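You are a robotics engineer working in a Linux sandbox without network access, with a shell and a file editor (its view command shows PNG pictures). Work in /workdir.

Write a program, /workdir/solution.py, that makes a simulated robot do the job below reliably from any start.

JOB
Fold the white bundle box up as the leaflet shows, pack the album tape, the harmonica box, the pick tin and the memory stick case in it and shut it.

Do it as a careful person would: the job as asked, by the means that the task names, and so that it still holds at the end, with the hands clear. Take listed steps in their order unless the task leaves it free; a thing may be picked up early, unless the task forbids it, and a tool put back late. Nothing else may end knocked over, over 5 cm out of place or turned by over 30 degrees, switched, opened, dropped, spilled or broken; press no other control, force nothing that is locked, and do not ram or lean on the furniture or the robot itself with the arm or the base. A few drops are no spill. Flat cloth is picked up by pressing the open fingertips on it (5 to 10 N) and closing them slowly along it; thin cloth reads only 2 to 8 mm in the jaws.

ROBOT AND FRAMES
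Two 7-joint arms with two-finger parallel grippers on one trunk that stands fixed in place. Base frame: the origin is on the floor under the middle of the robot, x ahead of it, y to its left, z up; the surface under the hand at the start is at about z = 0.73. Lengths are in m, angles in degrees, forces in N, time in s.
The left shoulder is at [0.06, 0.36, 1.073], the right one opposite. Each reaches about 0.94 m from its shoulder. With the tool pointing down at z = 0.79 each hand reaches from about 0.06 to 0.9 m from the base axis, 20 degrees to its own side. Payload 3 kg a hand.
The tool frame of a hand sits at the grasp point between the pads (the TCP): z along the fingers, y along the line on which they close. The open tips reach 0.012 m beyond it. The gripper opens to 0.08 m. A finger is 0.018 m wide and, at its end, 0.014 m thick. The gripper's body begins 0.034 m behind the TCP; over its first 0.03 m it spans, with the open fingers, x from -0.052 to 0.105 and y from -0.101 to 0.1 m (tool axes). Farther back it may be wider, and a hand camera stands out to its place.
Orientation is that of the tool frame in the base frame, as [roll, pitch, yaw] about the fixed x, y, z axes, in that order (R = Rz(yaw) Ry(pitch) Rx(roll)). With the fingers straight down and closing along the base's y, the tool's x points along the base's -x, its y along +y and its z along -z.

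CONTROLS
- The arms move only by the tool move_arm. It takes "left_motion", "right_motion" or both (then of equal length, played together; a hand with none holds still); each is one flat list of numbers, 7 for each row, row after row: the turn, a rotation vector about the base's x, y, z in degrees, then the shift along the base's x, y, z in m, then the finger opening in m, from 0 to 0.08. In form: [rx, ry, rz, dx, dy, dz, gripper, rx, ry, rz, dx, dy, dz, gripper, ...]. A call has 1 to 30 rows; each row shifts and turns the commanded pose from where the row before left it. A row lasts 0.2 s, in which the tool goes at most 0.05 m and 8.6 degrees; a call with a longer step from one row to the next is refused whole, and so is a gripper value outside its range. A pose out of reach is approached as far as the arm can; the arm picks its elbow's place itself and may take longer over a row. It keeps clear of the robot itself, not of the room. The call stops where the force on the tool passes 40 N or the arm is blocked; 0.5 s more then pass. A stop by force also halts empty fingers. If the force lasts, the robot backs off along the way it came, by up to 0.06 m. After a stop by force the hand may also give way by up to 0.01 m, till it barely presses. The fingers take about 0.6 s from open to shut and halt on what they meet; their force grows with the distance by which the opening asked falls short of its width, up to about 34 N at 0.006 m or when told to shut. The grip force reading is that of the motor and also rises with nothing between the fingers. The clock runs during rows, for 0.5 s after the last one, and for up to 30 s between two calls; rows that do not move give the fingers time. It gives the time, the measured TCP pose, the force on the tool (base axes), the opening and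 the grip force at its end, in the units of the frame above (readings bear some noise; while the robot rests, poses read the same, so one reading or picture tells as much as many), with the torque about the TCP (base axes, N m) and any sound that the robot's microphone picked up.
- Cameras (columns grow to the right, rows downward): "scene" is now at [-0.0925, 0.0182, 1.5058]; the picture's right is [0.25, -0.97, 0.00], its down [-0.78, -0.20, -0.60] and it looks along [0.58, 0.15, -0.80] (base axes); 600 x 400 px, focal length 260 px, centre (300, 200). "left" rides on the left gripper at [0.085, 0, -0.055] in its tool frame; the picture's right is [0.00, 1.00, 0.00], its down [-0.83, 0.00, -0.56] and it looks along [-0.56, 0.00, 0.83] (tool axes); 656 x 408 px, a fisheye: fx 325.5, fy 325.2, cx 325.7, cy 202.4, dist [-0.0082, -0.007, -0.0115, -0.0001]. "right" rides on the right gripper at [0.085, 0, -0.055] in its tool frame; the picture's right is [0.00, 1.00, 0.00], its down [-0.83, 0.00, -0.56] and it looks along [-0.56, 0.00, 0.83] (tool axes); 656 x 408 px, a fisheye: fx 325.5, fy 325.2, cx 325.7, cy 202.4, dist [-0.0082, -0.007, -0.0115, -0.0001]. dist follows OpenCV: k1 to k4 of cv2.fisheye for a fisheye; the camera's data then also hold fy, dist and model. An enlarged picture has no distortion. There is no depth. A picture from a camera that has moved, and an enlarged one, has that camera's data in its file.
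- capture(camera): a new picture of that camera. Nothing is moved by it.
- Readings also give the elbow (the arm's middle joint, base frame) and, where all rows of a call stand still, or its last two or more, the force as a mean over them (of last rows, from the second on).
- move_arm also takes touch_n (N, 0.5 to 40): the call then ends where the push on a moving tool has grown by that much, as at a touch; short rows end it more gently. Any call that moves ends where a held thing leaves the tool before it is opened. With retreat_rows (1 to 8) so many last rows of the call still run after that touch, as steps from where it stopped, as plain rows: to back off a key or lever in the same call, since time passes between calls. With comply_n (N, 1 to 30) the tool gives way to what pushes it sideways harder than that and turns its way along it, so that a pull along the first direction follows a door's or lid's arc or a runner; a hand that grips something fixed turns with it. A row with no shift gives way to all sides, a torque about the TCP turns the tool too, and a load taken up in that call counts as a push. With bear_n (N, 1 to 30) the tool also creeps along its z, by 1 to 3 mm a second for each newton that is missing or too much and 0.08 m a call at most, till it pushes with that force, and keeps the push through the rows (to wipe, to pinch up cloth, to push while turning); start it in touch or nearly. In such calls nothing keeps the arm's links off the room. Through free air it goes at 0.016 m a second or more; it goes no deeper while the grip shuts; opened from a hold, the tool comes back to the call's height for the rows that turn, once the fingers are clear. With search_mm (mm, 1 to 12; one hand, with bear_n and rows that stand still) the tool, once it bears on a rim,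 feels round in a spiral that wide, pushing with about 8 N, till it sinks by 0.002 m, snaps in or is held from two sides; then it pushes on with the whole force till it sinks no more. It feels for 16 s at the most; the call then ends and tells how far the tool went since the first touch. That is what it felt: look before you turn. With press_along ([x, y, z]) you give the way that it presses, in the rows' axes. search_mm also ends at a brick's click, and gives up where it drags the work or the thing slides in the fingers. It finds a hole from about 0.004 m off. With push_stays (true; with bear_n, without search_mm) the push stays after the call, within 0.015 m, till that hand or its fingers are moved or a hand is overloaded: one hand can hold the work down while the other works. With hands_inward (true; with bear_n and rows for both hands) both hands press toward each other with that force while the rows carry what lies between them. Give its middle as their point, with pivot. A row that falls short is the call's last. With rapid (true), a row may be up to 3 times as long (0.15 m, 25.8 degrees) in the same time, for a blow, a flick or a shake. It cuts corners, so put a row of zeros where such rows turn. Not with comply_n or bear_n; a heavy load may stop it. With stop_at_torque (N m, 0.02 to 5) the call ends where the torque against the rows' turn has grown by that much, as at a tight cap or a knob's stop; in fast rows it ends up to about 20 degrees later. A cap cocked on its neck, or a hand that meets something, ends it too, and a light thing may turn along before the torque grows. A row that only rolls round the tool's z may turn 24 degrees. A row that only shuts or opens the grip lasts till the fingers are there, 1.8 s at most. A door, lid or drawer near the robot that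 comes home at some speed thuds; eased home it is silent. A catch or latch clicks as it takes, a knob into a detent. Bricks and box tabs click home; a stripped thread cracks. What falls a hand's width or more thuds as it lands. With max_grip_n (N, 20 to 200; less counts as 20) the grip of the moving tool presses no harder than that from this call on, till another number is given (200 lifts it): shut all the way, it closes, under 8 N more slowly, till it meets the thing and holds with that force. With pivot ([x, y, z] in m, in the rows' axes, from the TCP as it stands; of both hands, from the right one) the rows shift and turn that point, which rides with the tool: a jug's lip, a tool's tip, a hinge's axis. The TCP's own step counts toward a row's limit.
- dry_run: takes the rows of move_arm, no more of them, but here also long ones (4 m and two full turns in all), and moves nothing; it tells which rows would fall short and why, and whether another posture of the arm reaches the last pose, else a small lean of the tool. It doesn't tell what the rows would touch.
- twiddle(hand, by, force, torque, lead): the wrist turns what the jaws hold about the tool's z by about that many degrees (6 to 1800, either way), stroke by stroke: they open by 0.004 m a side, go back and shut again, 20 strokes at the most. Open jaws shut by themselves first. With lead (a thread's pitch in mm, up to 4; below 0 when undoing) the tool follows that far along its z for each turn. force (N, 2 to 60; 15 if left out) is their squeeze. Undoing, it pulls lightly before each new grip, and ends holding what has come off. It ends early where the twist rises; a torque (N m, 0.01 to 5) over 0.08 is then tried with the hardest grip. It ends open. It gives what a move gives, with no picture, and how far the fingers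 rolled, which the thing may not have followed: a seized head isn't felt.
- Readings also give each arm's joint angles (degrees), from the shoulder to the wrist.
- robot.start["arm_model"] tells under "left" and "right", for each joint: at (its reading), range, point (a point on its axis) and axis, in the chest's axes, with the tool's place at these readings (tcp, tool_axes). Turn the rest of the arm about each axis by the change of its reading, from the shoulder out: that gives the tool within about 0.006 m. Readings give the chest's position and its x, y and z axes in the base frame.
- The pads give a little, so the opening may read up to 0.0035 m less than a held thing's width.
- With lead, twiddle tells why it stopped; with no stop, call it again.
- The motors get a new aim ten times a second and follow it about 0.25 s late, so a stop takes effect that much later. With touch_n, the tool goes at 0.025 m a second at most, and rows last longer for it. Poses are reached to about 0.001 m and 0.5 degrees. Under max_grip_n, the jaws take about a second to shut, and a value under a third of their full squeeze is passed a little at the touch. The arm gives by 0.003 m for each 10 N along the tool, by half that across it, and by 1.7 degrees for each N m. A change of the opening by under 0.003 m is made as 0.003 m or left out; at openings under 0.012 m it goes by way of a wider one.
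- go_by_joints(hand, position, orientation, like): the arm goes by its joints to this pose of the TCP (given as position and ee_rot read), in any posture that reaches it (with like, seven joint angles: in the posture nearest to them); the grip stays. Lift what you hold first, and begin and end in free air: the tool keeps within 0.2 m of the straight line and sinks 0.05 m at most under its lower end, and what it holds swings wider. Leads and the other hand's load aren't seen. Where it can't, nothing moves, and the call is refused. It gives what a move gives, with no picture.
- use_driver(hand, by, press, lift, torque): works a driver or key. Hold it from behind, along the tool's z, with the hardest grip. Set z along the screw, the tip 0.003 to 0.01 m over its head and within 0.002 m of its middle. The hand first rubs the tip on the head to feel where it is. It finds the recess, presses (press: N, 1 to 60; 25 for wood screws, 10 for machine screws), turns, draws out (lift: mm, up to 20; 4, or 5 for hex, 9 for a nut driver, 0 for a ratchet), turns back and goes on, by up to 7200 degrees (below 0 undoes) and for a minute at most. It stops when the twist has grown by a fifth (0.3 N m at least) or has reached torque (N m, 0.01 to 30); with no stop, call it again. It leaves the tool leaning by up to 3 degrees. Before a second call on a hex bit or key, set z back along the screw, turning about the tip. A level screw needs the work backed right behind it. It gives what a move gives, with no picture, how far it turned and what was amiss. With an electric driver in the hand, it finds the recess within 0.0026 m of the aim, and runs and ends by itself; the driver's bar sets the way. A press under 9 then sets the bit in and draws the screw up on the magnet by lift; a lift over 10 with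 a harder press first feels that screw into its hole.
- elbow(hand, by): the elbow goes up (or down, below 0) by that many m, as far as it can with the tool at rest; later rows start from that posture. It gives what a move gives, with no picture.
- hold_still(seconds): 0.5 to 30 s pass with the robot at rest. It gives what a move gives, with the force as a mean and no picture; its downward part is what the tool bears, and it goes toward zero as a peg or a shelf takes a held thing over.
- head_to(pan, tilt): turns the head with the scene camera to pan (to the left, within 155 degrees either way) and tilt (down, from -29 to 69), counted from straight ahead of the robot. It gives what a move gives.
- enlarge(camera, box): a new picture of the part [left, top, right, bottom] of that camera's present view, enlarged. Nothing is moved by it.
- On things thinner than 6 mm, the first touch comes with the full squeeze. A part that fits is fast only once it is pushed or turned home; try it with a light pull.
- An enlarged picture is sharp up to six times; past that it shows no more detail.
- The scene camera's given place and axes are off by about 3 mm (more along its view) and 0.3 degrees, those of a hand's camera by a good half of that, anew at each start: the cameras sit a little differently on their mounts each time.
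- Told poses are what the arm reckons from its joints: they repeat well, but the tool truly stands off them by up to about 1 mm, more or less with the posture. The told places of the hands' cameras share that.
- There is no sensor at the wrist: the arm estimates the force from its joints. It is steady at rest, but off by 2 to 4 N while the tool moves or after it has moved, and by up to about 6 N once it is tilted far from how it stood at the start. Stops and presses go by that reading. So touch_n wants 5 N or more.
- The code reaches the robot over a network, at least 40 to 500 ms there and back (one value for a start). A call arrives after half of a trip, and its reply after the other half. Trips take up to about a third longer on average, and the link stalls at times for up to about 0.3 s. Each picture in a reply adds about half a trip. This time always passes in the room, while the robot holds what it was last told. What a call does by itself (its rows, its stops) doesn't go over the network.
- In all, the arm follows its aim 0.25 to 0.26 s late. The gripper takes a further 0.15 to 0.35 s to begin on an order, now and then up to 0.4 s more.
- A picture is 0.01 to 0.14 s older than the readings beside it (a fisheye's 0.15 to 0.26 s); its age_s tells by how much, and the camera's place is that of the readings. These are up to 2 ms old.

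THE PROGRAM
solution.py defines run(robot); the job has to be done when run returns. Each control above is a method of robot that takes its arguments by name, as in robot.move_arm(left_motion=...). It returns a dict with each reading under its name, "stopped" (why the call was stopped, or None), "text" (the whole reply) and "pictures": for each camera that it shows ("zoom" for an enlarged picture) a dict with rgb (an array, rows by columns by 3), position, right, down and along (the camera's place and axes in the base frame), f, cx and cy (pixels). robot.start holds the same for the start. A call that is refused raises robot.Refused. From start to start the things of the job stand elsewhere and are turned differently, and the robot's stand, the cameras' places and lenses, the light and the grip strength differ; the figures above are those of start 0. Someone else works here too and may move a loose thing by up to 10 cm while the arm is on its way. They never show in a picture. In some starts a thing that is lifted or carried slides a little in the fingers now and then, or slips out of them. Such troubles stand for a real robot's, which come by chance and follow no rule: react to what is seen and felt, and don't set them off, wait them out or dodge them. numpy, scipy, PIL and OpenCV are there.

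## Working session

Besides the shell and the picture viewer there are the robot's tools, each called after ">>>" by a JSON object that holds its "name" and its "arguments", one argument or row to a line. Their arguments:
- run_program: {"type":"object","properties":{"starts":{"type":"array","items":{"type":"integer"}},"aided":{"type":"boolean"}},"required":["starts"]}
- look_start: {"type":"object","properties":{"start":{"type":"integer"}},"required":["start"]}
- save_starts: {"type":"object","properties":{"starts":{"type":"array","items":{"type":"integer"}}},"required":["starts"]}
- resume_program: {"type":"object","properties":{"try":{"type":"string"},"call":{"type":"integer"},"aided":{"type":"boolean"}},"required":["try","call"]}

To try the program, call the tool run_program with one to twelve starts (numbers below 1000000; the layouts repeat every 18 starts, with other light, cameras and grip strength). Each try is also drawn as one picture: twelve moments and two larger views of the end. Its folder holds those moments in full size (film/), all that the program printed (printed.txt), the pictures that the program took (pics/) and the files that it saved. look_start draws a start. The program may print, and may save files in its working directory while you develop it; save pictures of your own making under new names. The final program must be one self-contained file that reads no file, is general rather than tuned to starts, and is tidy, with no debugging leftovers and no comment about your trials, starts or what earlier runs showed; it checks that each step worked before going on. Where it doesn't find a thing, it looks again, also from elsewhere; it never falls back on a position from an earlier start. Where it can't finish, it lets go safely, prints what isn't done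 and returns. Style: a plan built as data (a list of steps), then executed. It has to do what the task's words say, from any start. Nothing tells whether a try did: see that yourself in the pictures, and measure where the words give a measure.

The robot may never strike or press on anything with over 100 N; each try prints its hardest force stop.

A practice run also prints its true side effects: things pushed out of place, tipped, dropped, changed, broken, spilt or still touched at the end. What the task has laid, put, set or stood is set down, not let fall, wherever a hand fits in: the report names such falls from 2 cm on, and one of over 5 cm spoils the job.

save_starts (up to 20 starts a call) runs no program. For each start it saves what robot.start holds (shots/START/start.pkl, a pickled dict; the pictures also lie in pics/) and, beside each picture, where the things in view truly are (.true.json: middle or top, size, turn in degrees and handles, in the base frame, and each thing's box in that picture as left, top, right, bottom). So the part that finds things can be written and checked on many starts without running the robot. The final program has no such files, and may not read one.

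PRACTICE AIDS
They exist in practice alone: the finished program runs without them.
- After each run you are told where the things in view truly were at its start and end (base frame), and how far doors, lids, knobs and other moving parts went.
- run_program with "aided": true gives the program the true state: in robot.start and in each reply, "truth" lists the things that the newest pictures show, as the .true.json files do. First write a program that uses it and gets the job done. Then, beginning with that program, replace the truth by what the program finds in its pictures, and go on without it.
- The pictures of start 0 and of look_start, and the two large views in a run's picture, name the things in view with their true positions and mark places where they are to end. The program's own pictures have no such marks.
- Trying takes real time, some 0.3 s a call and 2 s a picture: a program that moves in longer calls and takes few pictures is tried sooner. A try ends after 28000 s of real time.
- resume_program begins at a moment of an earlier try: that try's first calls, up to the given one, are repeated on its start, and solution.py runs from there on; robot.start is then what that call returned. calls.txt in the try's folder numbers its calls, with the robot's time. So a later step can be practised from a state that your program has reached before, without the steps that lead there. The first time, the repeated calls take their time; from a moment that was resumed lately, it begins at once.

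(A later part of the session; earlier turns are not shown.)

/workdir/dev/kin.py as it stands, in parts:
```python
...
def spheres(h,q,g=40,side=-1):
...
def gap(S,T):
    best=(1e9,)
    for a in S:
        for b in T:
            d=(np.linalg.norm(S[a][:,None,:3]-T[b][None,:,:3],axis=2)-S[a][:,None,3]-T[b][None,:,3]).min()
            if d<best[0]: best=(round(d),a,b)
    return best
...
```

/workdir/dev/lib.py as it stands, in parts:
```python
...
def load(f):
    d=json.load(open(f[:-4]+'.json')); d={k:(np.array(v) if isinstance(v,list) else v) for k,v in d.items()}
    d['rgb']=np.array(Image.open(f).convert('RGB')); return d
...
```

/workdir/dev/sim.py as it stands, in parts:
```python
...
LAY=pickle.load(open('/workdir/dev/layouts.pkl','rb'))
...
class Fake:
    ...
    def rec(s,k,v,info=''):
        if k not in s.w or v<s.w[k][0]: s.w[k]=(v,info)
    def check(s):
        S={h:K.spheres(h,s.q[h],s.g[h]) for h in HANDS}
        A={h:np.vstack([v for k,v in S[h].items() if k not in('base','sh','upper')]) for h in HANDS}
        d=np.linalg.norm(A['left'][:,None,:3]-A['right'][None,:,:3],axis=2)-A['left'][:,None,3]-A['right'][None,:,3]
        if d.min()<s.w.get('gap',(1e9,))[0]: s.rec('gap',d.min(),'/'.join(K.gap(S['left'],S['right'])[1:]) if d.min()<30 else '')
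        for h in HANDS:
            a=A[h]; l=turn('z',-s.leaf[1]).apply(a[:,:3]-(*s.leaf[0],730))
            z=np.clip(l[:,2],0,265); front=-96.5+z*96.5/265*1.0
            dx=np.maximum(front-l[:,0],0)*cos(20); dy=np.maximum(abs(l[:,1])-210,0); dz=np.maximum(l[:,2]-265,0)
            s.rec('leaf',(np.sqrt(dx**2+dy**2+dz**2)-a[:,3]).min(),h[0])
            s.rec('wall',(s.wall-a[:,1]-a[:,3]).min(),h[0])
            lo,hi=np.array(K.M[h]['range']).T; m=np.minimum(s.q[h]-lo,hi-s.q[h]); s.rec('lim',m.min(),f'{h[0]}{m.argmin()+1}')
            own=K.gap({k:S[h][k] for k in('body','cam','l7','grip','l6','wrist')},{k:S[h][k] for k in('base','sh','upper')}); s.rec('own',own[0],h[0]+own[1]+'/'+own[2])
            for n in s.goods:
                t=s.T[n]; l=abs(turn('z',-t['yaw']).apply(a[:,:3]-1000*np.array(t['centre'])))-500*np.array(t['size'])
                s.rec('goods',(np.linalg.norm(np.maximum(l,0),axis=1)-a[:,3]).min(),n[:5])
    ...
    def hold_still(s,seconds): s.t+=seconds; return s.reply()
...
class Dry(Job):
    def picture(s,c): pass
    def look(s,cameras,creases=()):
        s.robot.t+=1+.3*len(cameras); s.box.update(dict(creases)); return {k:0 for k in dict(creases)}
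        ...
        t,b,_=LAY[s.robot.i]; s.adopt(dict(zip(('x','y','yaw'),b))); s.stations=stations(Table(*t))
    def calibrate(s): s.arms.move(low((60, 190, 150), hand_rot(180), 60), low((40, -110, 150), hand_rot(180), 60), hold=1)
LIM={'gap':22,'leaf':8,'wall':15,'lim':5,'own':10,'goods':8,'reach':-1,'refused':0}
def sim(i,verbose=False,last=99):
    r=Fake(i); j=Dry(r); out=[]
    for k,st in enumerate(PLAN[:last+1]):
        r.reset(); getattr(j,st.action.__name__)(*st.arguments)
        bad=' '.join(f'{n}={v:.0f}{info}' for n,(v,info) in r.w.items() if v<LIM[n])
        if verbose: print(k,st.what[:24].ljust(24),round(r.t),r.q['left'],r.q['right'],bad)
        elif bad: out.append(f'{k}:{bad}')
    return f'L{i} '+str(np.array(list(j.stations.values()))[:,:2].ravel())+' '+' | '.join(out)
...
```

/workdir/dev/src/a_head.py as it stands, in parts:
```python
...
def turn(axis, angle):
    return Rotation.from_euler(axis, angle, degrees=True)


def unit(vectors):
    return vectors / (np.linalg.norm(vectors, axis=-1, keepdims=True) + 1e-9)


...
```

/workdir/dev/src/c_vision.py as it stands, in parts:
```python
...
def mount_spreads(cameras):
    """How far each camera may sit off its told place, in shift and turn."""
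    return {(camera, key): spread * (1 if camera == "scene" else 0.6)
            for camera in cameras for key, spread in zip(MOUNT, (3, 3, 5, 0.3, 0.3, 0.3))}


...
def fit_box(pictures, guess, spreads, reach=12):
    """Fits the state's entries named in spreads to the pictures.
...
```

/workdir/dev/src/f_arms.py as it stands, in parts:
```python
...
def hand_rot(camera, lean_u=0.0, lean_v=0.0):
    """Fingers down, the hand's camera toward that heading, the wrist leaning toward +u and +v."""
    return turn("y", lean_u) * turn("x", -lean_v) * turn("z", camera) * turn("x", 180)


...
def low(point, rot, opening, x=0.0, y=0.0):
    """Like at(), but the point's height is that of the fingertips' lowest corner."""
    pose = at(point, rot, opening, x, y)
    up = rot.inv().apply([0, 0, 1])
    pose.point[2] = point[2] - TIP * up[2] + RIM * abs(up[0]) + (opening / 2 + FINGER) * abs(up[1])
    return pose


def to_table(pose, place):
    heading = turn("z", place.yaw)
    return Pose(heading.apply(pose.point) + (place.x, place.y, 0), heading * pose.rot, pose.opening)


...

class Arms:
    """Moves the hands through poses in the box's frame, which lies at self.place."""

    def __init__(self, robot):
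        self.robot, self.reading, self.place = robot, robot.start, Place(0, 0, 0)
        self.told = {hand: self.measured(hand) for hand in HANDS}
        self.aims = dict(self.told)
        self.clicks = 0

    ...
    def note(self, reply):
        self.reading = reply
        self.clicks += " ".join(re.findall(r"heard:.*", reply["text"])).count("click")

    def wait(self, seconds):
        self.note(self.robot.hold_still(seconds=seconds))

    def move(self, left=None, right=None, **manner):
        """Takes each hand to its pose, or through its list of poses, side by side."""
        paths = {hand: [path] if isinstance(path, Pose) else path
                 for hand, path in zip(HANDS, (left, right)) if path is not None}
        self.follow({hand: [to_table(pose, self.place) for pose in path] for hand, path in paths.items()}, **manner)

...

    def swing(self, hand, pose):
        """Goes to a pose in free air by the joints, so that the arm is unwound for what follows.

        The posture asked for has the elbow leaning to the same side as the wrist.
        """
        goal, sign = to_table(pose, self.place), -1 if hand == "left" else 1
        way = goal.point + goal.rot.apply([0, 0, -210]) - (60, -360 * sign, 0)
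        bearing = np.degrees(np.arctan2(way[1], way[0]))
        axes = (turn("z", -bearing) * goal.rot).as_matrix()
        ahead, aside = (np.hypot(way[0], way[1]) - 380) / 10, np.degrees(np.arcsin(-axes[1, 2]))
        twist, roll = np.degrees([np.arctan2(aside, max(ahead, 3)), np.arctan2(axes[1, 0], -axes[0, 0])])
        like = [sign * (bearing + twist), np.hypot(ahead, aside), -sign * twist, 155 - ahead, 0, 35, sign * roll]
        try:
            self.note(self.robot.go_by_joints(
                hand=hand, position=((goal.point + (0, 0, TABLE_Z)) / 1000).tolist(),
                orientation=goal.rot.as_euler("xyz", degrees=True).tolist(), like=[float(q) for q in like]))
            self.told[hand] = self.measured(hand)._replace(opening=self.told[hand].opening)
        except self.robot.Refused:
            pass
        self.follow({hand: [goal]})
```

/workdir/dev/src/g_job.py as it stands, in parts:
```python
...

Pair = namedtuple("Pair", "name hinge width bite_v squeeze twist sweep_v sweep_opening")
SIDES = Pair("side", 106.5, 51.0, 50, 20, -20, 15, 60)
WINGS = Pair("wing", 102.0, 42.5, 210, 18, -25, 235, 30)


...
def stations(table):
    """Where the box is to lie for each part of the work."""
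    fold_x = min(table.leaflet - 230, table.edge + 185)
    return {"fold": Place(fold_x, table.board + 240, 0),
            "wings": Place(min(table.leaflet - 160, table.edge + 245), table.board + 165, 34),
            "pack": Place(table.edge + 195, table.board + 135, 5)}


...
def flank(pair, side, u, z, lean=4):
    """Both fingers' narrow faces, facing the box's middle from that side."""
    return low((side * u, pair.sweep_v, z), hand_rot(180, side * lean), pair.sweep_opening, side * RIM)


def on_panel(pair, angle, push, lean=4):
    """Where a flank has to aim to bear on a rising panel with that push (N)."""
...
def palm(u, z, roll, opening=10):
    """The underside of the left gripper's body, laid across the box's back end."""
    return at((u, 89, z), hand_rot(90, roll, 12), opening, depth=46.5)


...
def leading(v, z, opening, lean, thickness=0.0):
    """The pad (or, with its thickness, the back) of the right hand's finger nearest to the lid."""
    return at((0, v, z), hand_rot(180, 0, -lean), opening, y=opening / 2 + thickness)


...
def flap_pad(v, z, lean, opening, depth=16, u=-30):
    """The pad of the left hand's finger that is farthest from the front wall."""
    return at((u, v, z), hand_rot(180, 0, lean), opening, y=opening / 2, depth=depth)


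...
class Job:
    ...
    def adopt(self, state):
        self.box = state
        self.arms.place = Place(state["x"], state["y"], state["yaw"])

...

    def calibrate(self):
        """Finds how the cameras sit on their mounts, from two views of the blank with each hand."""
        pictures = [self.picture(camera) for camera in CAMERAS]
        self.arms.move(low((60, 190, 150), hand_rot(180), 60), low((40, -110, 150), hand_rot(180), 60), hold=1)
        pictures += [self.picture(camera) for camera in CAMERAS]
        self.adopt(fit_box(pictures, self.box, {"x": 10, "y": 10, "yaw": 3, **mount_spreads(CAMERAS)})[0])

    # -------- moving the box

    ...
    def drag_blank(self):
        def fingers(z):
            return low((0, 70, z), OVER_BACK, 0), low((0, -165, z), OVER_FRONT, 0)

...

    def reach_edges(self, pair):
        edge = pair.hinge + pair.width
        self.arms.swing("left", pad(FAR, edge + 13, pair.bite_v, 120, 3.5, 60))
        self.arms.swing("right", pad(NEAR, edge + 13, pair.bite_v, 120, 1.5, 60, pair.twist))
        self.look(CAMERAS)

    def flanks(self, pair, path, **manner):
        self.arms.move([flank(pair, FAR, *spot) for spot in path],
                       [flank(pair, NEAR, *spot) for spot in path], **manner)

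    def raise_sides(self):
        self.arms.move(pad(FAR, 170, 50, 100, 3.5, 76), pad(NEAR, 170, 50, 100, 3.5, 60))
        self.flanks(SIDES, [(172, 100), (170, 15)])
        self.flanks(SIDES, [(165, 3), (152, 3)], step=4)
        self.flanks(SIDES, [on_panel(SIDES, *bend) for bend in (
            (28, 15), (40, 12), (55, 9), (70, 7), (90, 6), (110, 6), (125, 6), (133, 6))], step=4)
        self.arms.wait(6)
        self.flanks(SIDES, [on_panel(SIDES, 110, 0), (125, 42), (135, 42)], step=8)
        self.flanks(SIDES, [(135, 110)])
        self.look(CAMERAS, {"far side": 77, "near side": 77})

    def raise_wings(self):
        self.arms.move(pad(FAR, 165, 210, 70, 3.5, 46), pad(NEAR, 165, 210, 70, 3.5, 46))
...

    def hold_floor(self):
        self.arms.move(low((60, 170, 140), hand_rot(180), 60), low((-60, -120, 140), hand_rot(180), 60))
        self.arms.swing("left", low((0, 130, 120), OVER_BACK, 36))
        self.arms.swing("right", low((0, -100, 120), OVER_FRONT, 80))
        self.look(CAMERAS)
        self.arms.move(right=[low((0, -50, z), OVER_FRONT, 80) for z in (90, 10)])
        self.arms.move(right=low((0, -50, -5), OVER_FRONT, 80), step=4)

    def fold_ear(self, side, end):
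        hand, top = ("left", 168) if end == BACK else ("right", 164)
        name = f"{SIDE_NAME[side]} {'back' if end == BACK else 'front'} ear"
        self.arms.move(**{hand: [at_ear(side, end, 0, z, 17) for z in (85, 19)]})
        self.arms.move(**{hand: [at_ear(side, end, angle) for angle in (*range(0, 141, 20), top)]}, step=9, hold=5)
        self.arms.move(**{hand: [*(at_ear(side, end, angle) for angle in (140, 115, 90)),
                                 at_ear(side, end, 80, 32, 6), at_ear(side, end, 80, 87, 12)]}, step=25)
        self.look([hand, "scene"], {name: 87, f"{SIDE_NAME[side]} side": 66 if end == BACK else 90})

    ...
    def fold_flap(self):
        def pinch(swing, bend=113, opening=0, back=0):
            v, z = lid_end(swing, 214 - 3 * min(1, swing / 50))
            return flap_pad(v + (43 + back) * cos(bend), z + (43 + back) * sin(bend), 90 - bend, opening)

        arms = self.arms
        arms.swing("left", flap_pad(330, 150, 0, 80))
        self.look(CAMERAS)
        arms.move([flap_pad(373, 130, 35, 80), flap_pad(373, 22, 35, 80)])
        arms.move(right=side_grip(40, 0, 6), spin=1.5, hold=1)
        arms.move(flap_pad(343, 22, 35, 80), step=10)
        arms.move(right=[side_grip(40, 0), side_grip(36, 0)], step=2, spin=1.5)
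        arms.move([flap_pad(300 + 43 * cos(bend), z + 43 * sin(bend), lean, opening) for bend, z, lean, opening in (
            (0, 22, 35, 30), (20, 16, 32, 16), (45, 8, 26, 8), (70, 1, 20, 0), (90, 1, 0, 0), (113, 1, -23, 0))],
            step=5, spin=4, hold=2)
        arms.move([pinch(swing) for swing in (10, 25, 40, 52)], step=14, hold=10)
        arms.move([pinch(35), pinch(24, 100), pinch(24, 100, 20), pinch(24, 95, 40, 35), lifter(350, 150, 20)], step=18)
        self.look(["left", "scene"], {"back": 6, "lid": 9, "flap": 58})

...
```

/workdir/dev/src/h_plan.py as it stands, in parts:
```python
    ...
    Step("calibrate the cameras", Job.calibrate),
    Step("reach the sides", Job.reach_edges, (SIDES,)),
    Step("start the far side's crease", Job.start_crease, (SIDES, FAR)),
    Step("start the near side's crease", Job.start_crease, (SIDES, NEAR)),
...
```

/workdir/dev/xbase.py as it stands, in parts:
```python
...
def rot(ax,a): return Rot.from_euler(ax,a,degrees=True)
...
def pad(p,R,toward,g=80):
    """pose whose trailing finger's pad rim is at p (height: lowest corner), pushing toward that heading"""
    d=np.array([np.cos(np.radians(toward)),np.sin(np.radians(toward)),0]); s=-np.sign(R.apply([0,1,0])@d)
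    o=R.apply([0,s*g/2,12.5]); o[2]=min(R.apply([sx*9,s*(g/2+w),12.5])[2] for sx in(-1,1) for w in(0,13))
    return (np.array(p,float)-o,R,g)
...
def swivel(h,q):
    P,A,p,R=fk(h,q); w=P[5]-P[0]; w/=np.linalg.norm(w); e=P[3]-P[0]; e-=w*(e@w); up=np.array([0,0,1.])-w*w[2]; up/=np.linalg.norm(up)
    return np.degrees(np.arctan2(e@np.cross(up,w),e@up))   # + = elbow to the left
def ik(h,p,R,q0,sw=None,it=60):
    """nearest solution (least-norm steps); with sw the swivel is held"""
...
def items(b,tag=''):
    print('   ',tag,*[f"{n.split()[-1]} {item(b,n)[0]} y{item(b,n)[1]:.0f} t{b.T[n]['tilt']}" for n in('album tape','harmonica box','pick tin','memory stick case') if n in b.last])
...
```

```bash
cd /workdir; export OMP_NUM_THREADS=1; cat > dev/static.py <<'E'
exec(open('/workdir/dev/sim.py').read().split("if __name__")[0])
def solve(h,pose,place,sw):
    g=to_table(pose,place); p=g.point+(0,0,730); sign=-1 if h=='left' else 1
    b=np.degrees(np.arctan2(p[1]+360*sign,p[0]-60)); ax=(turn('z',-b)*g.rot).as_matrix(); roll=np.degrees(np.arctan2(ax[1,0],-ax[0,0]))
    q,e=K.ik(h,p,g.rot.as_matrix(),[sign*b,20,0,130,0,35,sign*roll],sw,it=100); return q,e
def table(name,l,r,st,lays=(8,4,10,13,2),SL=(0,15,30,45),SR=(-30,-15,0,15),dyaw=0):
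    print(name,'rows: left swivel',SL,'cols: right',SR)
    for i in lays:
        P=stations(Table(*LAY[i][0]))[st]; P=P._replace(yaw=P.yaw+dyaw)
        A=[solve('left',l,P,s) for s in SL]; B=[solve('right',r,P,s) for s in SR]
        SA=[K.spheres('left',q,l.opening) for q,e in A]; SB=[K.spheres('right',q,r.opening) for q,e in B]
        print(' L%d'%i,' | '.join(' '.join((lambda g:f'{g[0]}{g[1][0]}{g[2][0]}')(K.gap(a,b))+('!' if max(ea[1],eb[1])>1 else '') for b,eb in zip(SB,B)) for a,ea in zip(SA,A)))
E
cat > /tmp/t.py <<'E'
exec(open('/workdir/dev/static.py').read())
table('crack far',pad(FAR,143,50,26,3.5,76),pad(NEAR,152,50,0,1.5,80,-20),'fold')
table('crack near',pad(FAR,152,50,0,1.5,80,-20),pad(NEAR,143,50,26,3.5,46),'fold')
table('sweep',flank(SIDES,FAR,78,33),flank(SIDES,NEAR,78,33),'fold')
table('wing far',pad(FAR,131,210,22,3.5,46),pad(NEAR,140,210,0,1.5,80,-25),'wings')
table('wing near',pad(FAR,140,210,0,1.5,80,-25),pad(NEAR,131,210,22,3.5,46),'wings')
table('wing sweep',flank(WINGS,FAR,81,22,13),flank(WINGS,NEAR,81,22,13),'wings')
table('foldover',palm(-1,43,0,30),leading(-36,42,56,5),'fold')
table('foldover2',palm(-1,43,0,30),leading(-68,90,30,0),'fold')
E
python3 /tmp/t.py
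```

```text
crack far rows: left swivel (0, 15, 30, 45) cols: right (-30, -15, 0, 15)
 L8 14ww 26ww 38bb 38bb | 18ww 29ww 29fl 29fl | 24fl 24fl 24fl 24fl | 27fl 27fl 27fl 27fl
 L4 -18ww -1ww 23ww 38bb | 3ww 20ww 32wl 32wl | 26ww 35wl 35wl 35wl | 38bb 38bb 38bb 38bb
 L10 12ww 27ww 38bb 38bb | 19ww 25fl 25fl 25fl | 24fl 24fl 24fl 24fl | 29fl 29fl 29fl 29fl
 L13 -19ww 4ww 36fl 36fl | 10ww 32ww 32wl 32wl | 36ww 38bb 38bb 38bb | 38bb 38bb 38bb 38bb
 L2 -13ww 10ww 32fl 32fl | 14ww 32wl 32wl 32wl | 38ww 38bb 38bb 38bb | 38bb 38bb 38bb 38bb
crack near rows: left swivel (0, 15, 30, 45) cols: right (-30, -15, 0, 15)
 L8 17fw 27fw 38fw 42fl | 22fl 22fl 22fl 22fl | 20fl 20fl 20fl 20fl | 28fl 28fl 28fl 28fl
 L4 -5ww 10ww 30ww 51bb | 13ww 28ww 40wb 40wb | 34ww 43wb 43wb 43wb | 43ww 46wb 46wb 46wb
 L10 11fw 24fw 33fl 33fl | 16fl 16fl 16fl 16fl | 21fl 21fl 21fl 21fl | 33fl 33fl 33fl 33fl
 L13 -12ww 8ww 37fl 37fl | 17ww 37ww 41wb 41wb | 41ww 49wb 48wb 49wb | 52bb 52bb 52bb 52bb
 L2 -7ww 14ww 29fl 29fl | 19ww 40ww 41wb 41wb | 42ww 47wb 47wb 47wb | 52bb 52bb 52bb 52bb
sweep rows: left swivel (0, 15, 30, 45) cols: right (-30, -15, 0, 15)
 L8 -35ww -23ww -8ww 8ww | -22ww -13fl -13fl -13fl | -17fl -17fl -17fl -17fl | -11fl -11fl -11fl -11fl
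 L4 -67ww -50ww -26ww -1ww | -26ww -13ww -7wl -7wl | -4wl -4wl -4wl -4wl | 2wl 2wl 2wl 2wl
 L10 -35ww -20ww -1ww 5fl | -19ww -19fl -19fl -19fl | -17fl -17fl -17fl -17fl | -7fl -7fl -7fl -7fl
 L13 -55ww -36ww -5fl -5fl | -16ww -7wl -7wl -7wl | 2wl 2wl 2wl 2wl | 12wl 12wl 12wl 12wl
 L2 -48ww -29ww -12fl -12fl | -13ww -7wl -7wl -7wl | 1wl 1wl 1wl 1wl | 10wl 10wl 10wl 10wl
wing far rows: left swivel (0, 15, 30, 45) cols: right (-30, -15, 0, 15)
 L8 32fl 32fl 32fl 32fl | 27wl 27wl 27wl 27wl | 39bb 39bb 39bb 39bb | 39bb 39bb 39bb 39bb
 L4 35wl 35wl 35wl 35wl | 39bb 39bb 39bb 39bb | 39bb 39bb 39bb 39bb | 39bb 39bb 39bb 39bb
 L10 27wl 27wl 27wl 27wl | 30wl 30wl 30wl 30wl | 39bb 39bb 39bb 39bb | 39bb 39bb 39bb 39bb
 L13 25wl 25wl 25wl 25wl | 39bb 39bb 39bb 39bb | 39bb 39bb 39bb 39bb | 39bb 39bb 39bb 39bb
 L2 26wl 26wl 26wl 26wl | 39bb 39bb 39bb 39bb | 39bb 39bb 39bb 39bb | 39bb 39bb 39bb 39bb
wing near rows: left swivel (0, 15, 30, 45) cols: right (-30, -15, 0, 15)
 L8 25fl 25fl 25fl 25fl | 28wl 28wl 28wl 28wl | 39bb 39bb 39bb 39bb | 39bb 39bb 39bb 39bb
 L4 35ww 37wl 37wl 37wl | 39bb 39bb 39bb 39bb | 37sl 37sl 37sl 37sl | 39bb 39bb 39bb 39bb
 L10 21fl 21fl 21fl 21fl | 32wl 32wl 32wl 32wl | 39bb 39bb 39bb 39bb | 39bb 39bb 39bb 39bb
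 L13 23wl 23wl 23wl 23wl | 39bb 39bb 39bb 39bb | 39bb 39bb 39bb 39bb | 39bb 39bb 39bb 39bb
 L2 24wl 24wl 24wl 24wl | 39bb 39bb 39bb 39bb | 39bb 39bb 39bb 39bb | 39bb 39bb 39bb 39bb
wing sweep rows: left swivel (0, 15, 30, 45) cols: right (-30, -15, 0, 15)
 L8 53cb 53cb 53cb 53cb | 53cb 53cb 53cb 53cb | 53cb 53cb 53cb 53cb | 53cb 53cb 53cb 53cb
 L4 43sl 43sl 43sl 43sl | 10sl 10sl 10sl 10sl | 9sl 9sl 9sl 9sl | 12sl 12sl 12sl 12sl
 L10 53cb 53cb 53cb 53cb | 53cb 53cb 53cb 53cb | 53cb 53cb 53cb 53cb | 53cb 53cb 53cb 53cb
 L13 30ww 44ww 53cb 53cb | 53cb 53cb 53cb 53cb | 53cb 53cb 53cb 53cb | 53cb 53cb 53cb 53cb
 L2 34ww 47ww 53cb 53cb | 53cb 53cb 53cb 53cb | 53cb 53cb 53cb 53cb | 53cb 53cb 53cb 53cb
foldover rows: left swivel (0, 15, 30, 45) cols: right (-30, -15, 0, 15)
 L8 -2wl -2wl -2wl -2wl | 23lb 23lb 23lb 23lb | 23lb 23lb 23lb 23lb | 23lb 23lb 23lb 23lb
 L4 3lb 3lb 3lb 3lb | 23lb 23lb 23lb 23lb | 23lb 23lb 23lb 23lb | 23lb 23lb 23lb 23lb
 L10 5wl 5wl 5wl 5wl | 23lb 23lb 23lb 23lb | 23lb 23lb 23lb 23lb | 23lb 23lb 23lb 23lb
 L13 3wl 3wl 3wl 3wl | 23lb 23lb 23lb 23lb | 23lb 23lb 23lb 23lb | 23lb 23lb 23lb 23lb
 L2 15wl 15wl 15wl 14wl | 23lb 23lb 23lb 23lb | 23lb 23lb 23lb 23lb | 23lb 23lb 23lb 23lb
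foldover2 rows: left swivel (0, 15, 30, 45) cols: right (-30, -15, 0, 15)
 L8 -16wb -16wb -16wb -16wb | 30wb 30wb 30wb 30wb | 45lb 45lb 45lb 45lb | 45lb 45lb 45lb 45lb
 L4 -13wb -13wb -13wb -13wb | 45lb 45lb 45lb 45lb | 45lb 45lb 45lb 45lb | 45lb 45lb 45lb 45lb
 L10 -11wb -11wb -11wb -11wb | 39wb 39wb 39wb 39wb | 45lb 45lb 45lb 45lb | 45lb 45lb 45lb 45lb
 L13 -13wb -13wb -13wb -13wb | 45lb 45lb 45lb 45lb | 45lb 45lb 45lb 45lb | 45lb 45lb 45lb 45lb
 L2 -4wb -4wb -4wb -4wb | 45lb 45lb 45lb 45lb | 45lb 45lb 45lb 45lb | 45lb 45lb 45lb 45lb
```

```bash
cd /workdir; cat dev/gaps.py; for r in 038 065 066; do echo == $r; python3 - <<E
import sys,glob,pickle; sys.path.insert(0,'dev'); from kin import *
np.set_printoptions(precision=0,suppress=True,linewidth=200)
f=glob.glob('runs/${r}_*/log.pkl')
if f:
  L=pickle.load(open(f[0],'rb')); last=None
  for r in L:
    if 'left_joint angles' not in r: continue
    a,b=r['left_joint angles'],r['right_joint angles']
    g=gap(spheres('left',a,r['left_opening']*1000),spheres('right',b,r['right_opening']*1000))
    if g!=last and g[0]<40: print(r['t'],g,round(swivel('left',a)),round(swivel('right',b)),np.array(r['left_position'])*1000,np.array(r['right_position'])*1000)
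    last=g
E
done; grep -l "SHORT right" runs/*/printed.txt; head -30 runs/065*/printed.txt | cut -c1-150
```

```text
import sys,glob; sys.path.insert(0,'/workdir/dev')
from kin import *
np.set_printoptions(precision=0,suppress=True,linewidth=200)
run=sorted(glob.glob('/workdir/runs/*'+(sys.argv[1]+'_*' if len(sys.argv)>1 else '')))[-1]; last=None
for r in pickle.load(open(run+'/log.pkl','rb')):
    ql,qr=np.array(r['left_joint angles']),np.array(r['right_joint angles'])
    g=gap(spheres('left',ql,r['left_opening']*1000),spheres('right',qr,r['right_opening']*1000))
    if g!=last and (g[0]<35 or last is None): print(r['t'],g,'sw',round(swivel('left',ql)),round(swivel('right',qr)),ql,qr)
    last=g
print('end',r['t'],'sw',round(swivel('left',ql)),round(swivel('right',qr)),ql,qr)
== 038
== 065
301.1 (35, 'wrist', 'l7') 17 -17 [518. 460. 762.] [365. 307. 742.]
303.1 (31, 'wrist', 'l7') 17 -17 [514. 457. 767.] [365. 307. 742.]
== 066
300.4 (39, 'wrist', 'l7') 16 -16 [530. 456. 766.] [357. 306. 743.]
302.3 (30, 'wrist', 'l7') 16 -16 [523. 450. 767.] [361. 309. 742.]
runs/005_start0/printed.txt
runs/006_start0/printed.txt
runs/008_start0/printed.txt
runs/010_start0/printed.txt
runs/021_start3/printed.txt
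runs/030_start13/printed.txt
runs/039_start13/printed.txt
runs/056_start13/printed.txt
runs/063_start13/printed.txt
grip t 274.3 l p[150.7 259.6 200.1] f[ 1.2  2.8 -1.9] g45.8 r p[  0.4 -82.9  42.5] f[-0.4 -0.1  0.5] g9.2  
    slid box [0.6 0.8 2. ] 35.0 0 ls=90 rs=89 lfe=90 rfe=90 lbe=86 rbe=86 fw=90 wt=83 iw=96
[-64.0, 23.1, 48.1, 131.4, -25.4, 39.0, -72.2] [48.2, 42.6, 22.9, 90.8, -21.6, 49.7, -25.4] 16.98959114438856
edges 143.7 144.0 t 293.2 l p[126.  220.7  14.3] f[13.6  1.  -0.1] g46.9 r p[-109.9  184.1   13.1] f[-11.7  -0.8   1.3] g80.0  
clamp t 294.9 l p[125.1 221.2  16.5] f[23.4  1.3  0.5] g48.1 r p[-109.6  184.4   12.8] f[-24.3  -6.2  17.8] g80.0  
136.3,7.5 t 296.9 l p[119.5 220.8  22.8] f[ 1.8  1.4 -1.4] g45.8 r p[-103.3  183.4   12.4] f[-3.3 -1.8 10.3] g80.0  
     box [ 3.  -0.9  2. ] 34.0 0 ls=90 rs=89 lfe=90 lbe=86 rbe=86
132.0,12.5 t 299.0 l p[115.1 221.3  27.8] f[ 2.1  0.2 -1.5] g45.8 r p[-103.3  183.4   12.4] f[-2.7 -1.5  9.5] g80.0  
     box [ 3.  -0.9  2. ] 34.0 0 ls=90 rs=89 lfe=90 lbe=86 rbe=86
126.9,17.5 t 301.1 l p[109.9 220.7  32.4] f[ 2.9  1.9 -0.8] g45.8 r p[-103.3  183.4   12.4] f[-3.5 -1.7 10.4] g80.0  
     box [ 3.  -0.9  2. ] 34.0 0 ls=90 rs=89 lfe=90 lbe=86 rbe=86
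121.6,21.7 t 303.1 l p[105.  220.7  36.6] f[ 2.6  0.2 -0.9] g45.8 r p[-103.3  183.4   12.4] f[-3.2 -1.6 10.3] g80.0  
     box [ 3.  -0.9  2. ] 34.0 0 ls=90 rs=89 lfe=90 lbe=86 rbe=86
    rel box [-1.1 -1.6  2. ] 34.0 0 ls=90 rs=89 lfe=90 lbe=86 rbe=86
edges 144.1 143.7 t 314.3 l p[109.5 227.2  14.5] f[9.4 3.  3.3] g80.0 r p[-126.3  189.2   12.9] f[-9.5 -0.9  3.2] g47.1  
clamp t 316.0 l p[109.7 227.1  14.2] f[13.   3.4 17.6] g80.0 r p[-125.2  189.5   13.2] f[-17.8  -2.2   4.3] g47.8  
133.5,7.5 t 318.0 l p[109.7 227.1  14.2] f[13.   3.6 17.6] g80.0 r p[-124.6  189.3   19.1] f[-19.8  -0.8  -0.2] g48.3  
     box [-0.3 -2.2  2. ] 35.0 0 ls=90 rs=89 lbe=86 rbe=86 iw=96 lw=8
132.7,12.5 t 319.8 l p[108.2 226.6  13.8] f[ 9.1  4.4 18.1] g80.0 r p[-115.9  188.4   28.7] f[-0.9  0.6  0.1] g46.0  
     box [-3.1 -2.7  2. ] 35.0 0 ls=90 rs=89 lbe=86 rbe=86 iw=96
127.6,17.5 t 321.9 l p[108.2 226.6  13.8] f[ 8.8  4.4 18.1] g80.0 r p[-110.8  188.5   33.1] f[-0.1  0.3 -0.1] g46.0  
     box [-3.1 -2.7  2. ] 35.0 0 ls=90 rs=89 lbe=86 rbe=86 iw=96
122.3,21.7 t 324.0 l p[108.2 226.7  13.8] f[ 8.8  4.5 18.1] g80.0 r p[-105.9  188.4   36.8] f[-0.5 -0.   0. ] g46.0  
     box [-3.1 -2.7  2. ] 35.0 0 ls=90 rs=89 lbe=86 rbe=86 iw=96
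    rel box [-1.7 -2.5  2. ] 34.0 0 ls=90 rs=89 lbe=86 rbe=86 iw=96
     box [-1.7 -2.5  2. ] 34.0 0 ls=90 rs=89 lbe=86 rbe=86
sw t 336.5 l p[151.5 228.6  15.3] f[ 1.1  1.2 -0.1] g29.7 r p[-151.4  229.5   15.8] f[-0.4 -0.7 -0.7] g29.9  
     box [0. 0. 2.] 34.0 0 ls=90 rs=89 lbe=86 rbe=86
sw t 339.1 l p[141.6 229.1  32.3] f[ 1.1  0.5 -0.2] g29.7 r p[-141.4  230.    33.7] f[ 0.1 -0.4 -0.3] g29.9  
     box [0. 0. 2.] 34.0 0 ls=90 rs=89 lbe=86 rbe=86 wt=83 iw=96
```

```bash
cd /workdir; export OMP_NUM_THREADS=1; python3 - <<'E'
p='/workdir/dev/src/f_arms.py'; s=open(p).read()
a=s.index("    def swing("); b=s.index("        try:\n            self.note(self.robot.go_by_joints")
s=s[:a]+'''    def swing(self, hand, pose, elbow):
        """Goes to a pose in free air by the joints, with the elbow swung to the left by that angle."""
        goal = to_table(pose, self.place)
'''+s[b:]
s=s.replace("like=[float(q) for q in like]))","like=posture(hand, goal, elbow)))")
s=s.replace('''class Arms:''','''def posture(hand, pose, elbow):
    """Joint angles that about reach the pose, with the elbow swung to the left by that angle."""
    sign, upper_arm, forearm = -1 if hand == "left" else 1, 326, 393
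    way = pose.point + pose.rot.apply([0, 0, -100]) - (60, -360 * sign, 1073 - TABLE_Z)
    way[:2] -= 88 * unit(way[:2])
    span = min(np.linalg.norm(way), 700)
    bearing, rise, lift, bend = np.degrees([
        np.arctan2(way[1], way[0]), np.arcsin(unit(way)[2]),
        np.arccos((upper_arm ** 2 + span ** 2 - forearm ** 2) / (2 * upper_arm * span)),
        np.arccos((span ** 2 - upper_arm ** 2 - forearm ** 2) / (2 * upper_arm * forearm))])
    upper = Rotation.from_rotvec(-elbow * unit(way), degrees=True) * turn("ZY", [bearing, 75.4 - rise - lift])
    wrist = (upper * turn("y", bend + 26.7)).inv() * pose.rot
    joints = np.r_[upper.as_euler("ZYZ", degrees=True), bend + 26.7, wrist.as_euler("ZYZ", degrees=True)]
    joints[::2] *= sign
    joints[6] = (joints[6] + 209) % 360 - 209
    return joints.tolist()


class Arms:''')
open(p,'w').write(s)
E
cat > /tmp/t.py <<'E'
exec(open('/workdir/dev/static.py').read())
for h,pose,sw in (('left',pad(FAR,170,50,60,3.5,76),30),('right',pad(NEAR,170,50,60,3.5,76),-10),('left',low((0,130,120),OVER_BACK,36),25),('left',low((0,130,120),OVER_BACK,36),0),('left',flap_pad(330,150,0,80),10)):
  for i in (4,8,13):
    P=stations(Table(*LAY[i][0]))['fold']; g=to_table(pose,P); l=np.array(posture(h,g,sw)); q,e=K.ik(h,g.point+(0,0,730),g.rot.as_matrix(),l); print(h,i,l,q,round(K.swivel(h,q)),round(e))
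E
python3 /tmp/t.py
```

```text
left 4 [-37.  48.  39. 134. -73.  29. -26.] [-56.  36.  55. 135. -51.  38. -51.] 29 0
left 8 [-32.  55.  35. 111. -54.  37. -50.] [-43.  44.  45. 112. -44.  46. -62.] 30 0
left 13 [-14.  53.  36. 116. -56.  34. -28.] [-27.  43.  47. 117. -44.  44. -42.] 30 0
right 4 [ 66.  64.  11.  76. -20.  41.  -4.] [ 63.  51.  13.  83. -18.  47.  -6.] -10 0
right 8 [ 61.  75.  10.  53. -16.  52. -16.] [ 60.  65.  11.  57. -16.  58. -17.] -10 0
right 13 [ 51.  47.  13. 113. -34.  23.   2.] [ 42.  33.  20. 118. -28.  32.  -7.] -11 0
left 4 [-68.  30.  50. 161. -77.  12. -34.] [-120.   31.   94.  162.  -40.   32.  -78.] 31 0
left 8 [-57.  36.  43. 141. -40.  20. -70.] [-84.  27.  68. 142. -24.  34. -87.] 25 0
left 13 [-38.  33.  47. 151. -70.  12. -16.] [-77.  31.  80. 152. -42.  28. -51.] 30 0
left 4 [ -12.   19.   -0.  161.   77.   12. -179.] [  -0.   -7.  -11.  164.   23.   27. -122.] 1 0
left 8 [ -12.   27.   -0.  141.   38.   19. -139.] [  -3.    9.   -8.  142.   24.   34. -122.] -1 0
left 13 [  13.   22.   -0.  151.   70.   12. -147.] [  28.    2.  -13.  153.   30.   24. -102.] 0 0
left 4 [-65.  19.  30. 158. -62.  11.  24.] [-104.  -19.   77.  159.   37.   31.  -60.] -18 0
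left 8 [-50.  28.  21. 138. -31.  19.  -1.] [-67.  12.  36. 140. -13.  32. -19.] 7 0
left 13 [-39.  19.  30. 158. -62.  11.  52.] [-74. -17.  74. 159.  34.  30. -31.] -16 0
```

```bash
cd /workdir; export OMP_NUM_THREADS=1; python3 - <<'E'
p='/workdir/dev/src/f_arms.py'; s=open(p).read()
s=s.replace("pose.rot.apply([0, 0, -100])","pose.rot.apply([0, 0, -207])")
open(p,'w').write(s)
E
python3 /tmp/t.py
```

```text
left 4 [-53.  36.  57. 139. -55.  37. -41.] [-58.  37.  56. 135. -54.  40. -50.] 31 0
left 8 [-40.  44.  46. 115. -45.  45. -56.] [-43.  45.  45. 112. -44.  46. -62.] 30 0
left 13 [-24.  42.  48. 120. -45.  42. -36.] [-27.  43.  47. 117. -45.  44. -42.] 30 0
right 4 [ 65.  50.  13.  84. -18.  47.  -4.] [ 63.  51.  13.  83. -18.  47.  -6.] -10 0
right 8 [ 61.  64.  11.  57. -15.  59. -17.] [ 60.  65.  11.  57. -15.  58. -17.] -10 0
right 13 [ 47.  32.  19. 119. -26.  31.  -5.] [ 44.  33.  18. 118. -26.  31.  -8.] -10 0
left 4 [-119.   26.  101.  164.  -30.   28.  -78.] [-121.   26.   97.  163.  -32.   29.  -84.] 26 0
left 8 [-82.  27.  70. 143. -25.  33. -83.] [-85.  28.  68. 142. -26.  34. -86.] 26 0
left 13 [-77.  25.  86. 155. -33.  25. -51.] [-76.  26.  80. 153. -34.  25. -56.] 26 0
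left 4 [ 164.    6. -180.  164.   26.   27. -130.] [ 155.    7. -164.  163.   30.   29. -126.] -2 0
left 8 [ -15.   10.   -0.  143.   22.   32. -124.] [ -13.    9.    1.  142.   22.   33. -120.] 0 0
left 13 [  10.    2.   -0.  155.   30.   24. -108.] [  13.    2.    3.  154.   29.   24. -102.] 0 0
left 4 [-155.   12.  121.  161.  -22.   27.  -14.] [-156.   11.  117.  160.  -22.   27.  -18.] 10 0
left 8 [-75.  14.  48. 140. -19.  32. -12.] [-77.  14.  47. 139. -19.  32. -15.] 10 0
left 13 [-129.   12.  121.  161.  -22.   27.   13.] [-130.   11.  118.  160.  -22.   27.    9.] 10 0
```

```bash
cd /workdir; export OMP_NUM_THREADS=1; cat > dev/ed.py <<'E'
import re
class Ed:
    def __init__(s,name):
        import glob; s.p=glob.glob(f'/workdir/dev/src/{name}*.py')[0] if '/' not in name else name; s.s=open(s.p).read()
    def __enter__(s): return s
    def __exit__(s,t,*a):
        if t is None: open(s.p,'w').write(s.s)
    def rep(s,a,b,n=1):
        assert s.s.count(a)==n,(a,s.s.count(a)); s.s=s.s.replace(a,b)
    def fn(s,name,text):
        """replace a def (function or method) by text"""
        m=re.search(r'^( *)def '+name+r'\(',s.s,re.M); assert m,name; ind=m[1]; lines=s.s[m.start():].split('\n'); k=1
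        while k<len(lines) and (not lines[k].strip() or lines[k].startswith(ind+' ')): k+=1
        while not lines[k-1].strip(): k-=1
        rest='\n'.join(lines[k:])
        s.s=s.s[:m.start()]+(text.strip('\n')+'\n'+rest if text.strip() else rest.lstrip('\n'))
E
python3 - <<'E'
import sys; sys.path.insert(0,'/workdir/dev')
from ed import Ed
with Ed('g_') as e:
    e.fn('at_ear','''
def at_ear(side, end, angle, rise=0, gap=0):
    """The outer finger behind an ear that is turned in by that angle.

    At the ear nearest to the left shoulder the hand leans away from it, for the elbow's sake.
    """
    outward, opening, past = (np.interp(angle, *ends) for ends in (
        ((60, 120), (5, -5)), ((60, 120), (36, 14)), ((70, 110), (0, FINGER))))
    u = 108 - 44 * sin(angle) + (1.5 + gap) * cos(angle) - past
    v = 83.3 + 44 * cos(angle) + (1.5 + gap) * sin(angle)
    if (side, end) == (NEAR, BACK):
        outward, opening, rise = -15, 80, rise + 15
    rot = hand_rot(180 - 90 * end, side * outward, end * 12)
    return at((side * u, end * v, 19 + rise), rot, opening, -RIM, side * end * opening / 2)
''')
    e.fn('calibrate','''
    def calibrate(self):
        """Finds how the cameras sit on their mounts, from two views of the blank with each hand."""
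        pictures = [self.picture(camera) for camera in CAMERAS]
        self.reach_edges(SIDES)
        pictures += [self.picture(camera) for camera in HANDS]
        self.adopt(fit_box(pictures, self.box, {"x": 10, "y": 10, "yaw": 3, **mount_spreads(CAMERAS)})[0])
''')
    e.rep("return low((0, 70, z), OVER_BACK, 0), low((0, -165, z), OVER_FRONT, 0)","return low((70, 125, z), hand_rot(180, 0, 10), 0), low((-20, -105, z), hand_rot(180), 0)")
    e.fn('reach_edges','''
    def reach_edges(self, pair):
        edge = pair.hinge + pair.width
        self.arms.swing("left", pad(FAR, edge + 13, pair.bite_v, 85, 3.5, 76), pair.elbow)
        self.arms.swing("right", pad(NEAR, edge + 40, pair.bite_v - 90, 85, 8, 60, pair.twist), -5)
        self.arms.move(right=pad(NEAR, edge + 30, pair.bite_v, 60, 8, 60, pair.twist))
''')
    e.rep('sweep_v sweep_opening")','sweep_v sweep_opening elbow")')
    e.rep('15, 60)\n','15, 60, 30)\n'); e.rep('235, 30)\n','235, 30, 18)\n')
    e.fn('raise_sides','''
    def raise_sides(self):
        self.arms.move(pad(FAR, 165, 50, 60, 3.5, 76), pad(NEAR, 185, 50, 40, 8, 60))
        self.arms.move(flank(SIDES, FAR, 165, 60), flank(SIDES, NEAR, 185, 40, 8))
        self.flanks(SIDES, [(170, 15)])
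        self.flanks(SIDES, [(165, 3), (152, 3)], step=4)
        self.flanks(SIDES, [on_panel(SIDES, *bend) for bend in (
            (28, 15), (40, 12), (55, 9), (70, 7, 6), (90, 6, 10), (110, 6, 13), (125, 6, 14), (133, 6, 15))], step=4)
        self.arms.wait(6)
        self.flanks(SIDES, [on_panel(SIDES, 110, 0, 13), (125, 42, 10), (135, 42, 8), (135, 75, 8)], step=10)
        self.look(CAMERAS, {"far side": 77, "near side": 77})
''')
    e.fn('hold_floor','''
    def hold_floor(self):
        self.arms.move(flank(SIDES, FAR, 135, 110), low((-120, -120, 100), hand_rot(180), 60))
        self.arms.move(low((80, 140, 120), hand_rot(180), 60))
        self.arms.swing("left", low((40, 130, 120), OVER_BACK, 36), 22)
        self.arms.swing("right", low((0, -80, 110), OVER_FRONT, 80), -5)
        self.look(CAMERAS)
        self.arms.move(right=[low((0, -50, z), OVER_FRONT, 80) for z in (90, 10)])
        self.arms.move(right=low((0, -50, -5), OVER_FRONT, 80), step=4)
''')
    e.rep("at_ear(side, end, 0, z, 17) for z in (85, 19)","at_ear(side, end, 0, rise, 17) for rise in (60, 0)")
    e.rep("at_ear(side, end, 80, 32, 6), at_ear(side, end, 80, 87, 12)","at_ear(side, end, 80, 13, 6), at_ear(side, end, 80, 60, 12)")
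    e.rep('arms.swing("left", flap_pad(330, 150, 0, 80))','arms.swing("left", flap_pad(330, 130, 15, 80, u=20), 10)')
with Ed('h_') as e:
    e.rep('    Step("reach the sides", Job.reach_edges, (SIDES,)),\n','')
with Ed('/workdir/dev/sim.py') as e:
    e.rep("def calibrate(s): s.arms.move(low((60, 190, 150), hand_rot(180), 60), low((40, -110, 150), hand_rot(180), 60), hold=1)","def calibrate(s): s.reach_edges(SIDES)")
    e.rep("s.rec('wall',(s.wall-a[:,1]-a[:,3]).min(),h[0])","s.rec('wall',*min(((s.wall-v[:,1]-v[:,3]).min(),k) for k,v in S[h].items()))")
    e.rep("r.q['left'],r.q['right'],bad","r.q['left'],round(K.swivel('left',r.q['left'])),r.q['right'],round(K.swivel('right',r.q['right'])),bad")
E
python3 dev/sim.py all | cut -c1-600
```

```text
L0 [522. 256. 592. 181. 551. 151.] 3:gap=22wrist/l7 | 13:gap=10box/body
L1 [434. 200. 501. 125. 451.  95.] 13:gap=10box/body | 14:wall=8elbow | 15:wall=11elbow | 20:wall=-39fore lim=0l3 | 21:lim=0l3
L2 [486.  84. 553.   9. 503. -21.] 6:wall=7elbow | 7:wall=-6elbow | 8:wall=2elbow | 13:gap=10box/body | 14:wall=-32elbow | 15:wall=-27elbow | 17:wall=7elbow | 18:wall=12elbow | 20:wall=-62elbow | 21:wall=-89elbow
L3 [450. 176. 520. 101. 499.  71.] 13:gap=10box/body | 20:wall=-26fore | 21:wall=-96fore
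L4 [402. 280. 472. 205. 451. 175.] 13:gap=10box/body | 20:wall=-38fore | 21:wall=-96fore
L5 [470. 116. 540.  41. 499.  11.] 4:wall=14elbow | 6:wall=-16elbow | 7:wall=-28elbow | 8:wall=-22elbow | 9:wall=-4elbow | 13:gap=10box/body wall=11elbow | 14:wall=-59elbow | 15:wall=-55elbow | 16:wall=-7elbow | 17:wall=-20elbow | 18:wall=-13elbow | 20:wall=-81elbow | 21:wall=-128elbow
L6 [482. 196. 549. 121. 499.  91.] 13:gap=10box/body | 20:wall=7elbow | 21:wall=-55fore
L7 [410. 252. 480. 177. 451. 147.] 13:gap=10box/body | 20:lim=0l3 | 21:lim=0l3
L8 [518. 304. 588. 229. 555. 199.] 3:gap=19fore/l7 | 4:gap=13fore/l7 | 13:gap=10box/body | 16:gap=19wrist/l7
L9 [514. 248. 584. 173. 551. 143.] 3:gap=22wrist/l7 | 13:gap=10box/body
L10 [550. 248. 620. 173. 599. 143.] 3:gap=19fore/l7 | 4:gap=15fore/l7 | 13:gap=10box/body
L11 [522. 160. 592.  85. 551.  55.] 13:gap=10box/body | 14:wall=9elbow | 15:wall=13elbow | 20:wall=-16elbow
L12 [526. 256. 596. 181. 599. 151.] 3:gap=22fore/l7 | 4:gap=21fore/l7 | 13:gap=10box/body
L13 [462. 116. 532.  41. 499.  11.] 13:gap=10box/body | 14:wall=-12elbow | 15:wall=-7elbow | 20:wall=-29elbow | 21:wall=-76elbow
L14 [498. 140. 568.  65. 547.  35.] 13:gap=10box/body
L15 [462. 264. 532. 189. 499. 159.] 13:gap=10box/body | 21:wall=8fore
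L16 [482. 148. 549.  73. 499.  43.] 7:wall=15elbow | 13:gap=10box/body | 14:wall=-7elbow | 15:wall=-3elbow | 20:wall=-34elbow | 21:wall=-105fore
L17 [538. 220. 608. 145. 599. 115.] 3:gap=22wrist/l7 | 13:gap=10box/body
```

```bash
cd /workdir; ls dev/src; cat > solution.py <<'E'
def run(robot):
    for pan,tilt in ((70,20),(100,20),(60,45)):
        robot.head_to(pan=pan,tilt=tilt); robot.hold_still(seconds=0.5); robot.capture(camera='scene')
E
```

```text
a_head.py
b_box.py
c_vision.py
d_table.py
f_arms.py
g_job.py
h_plan.py
```

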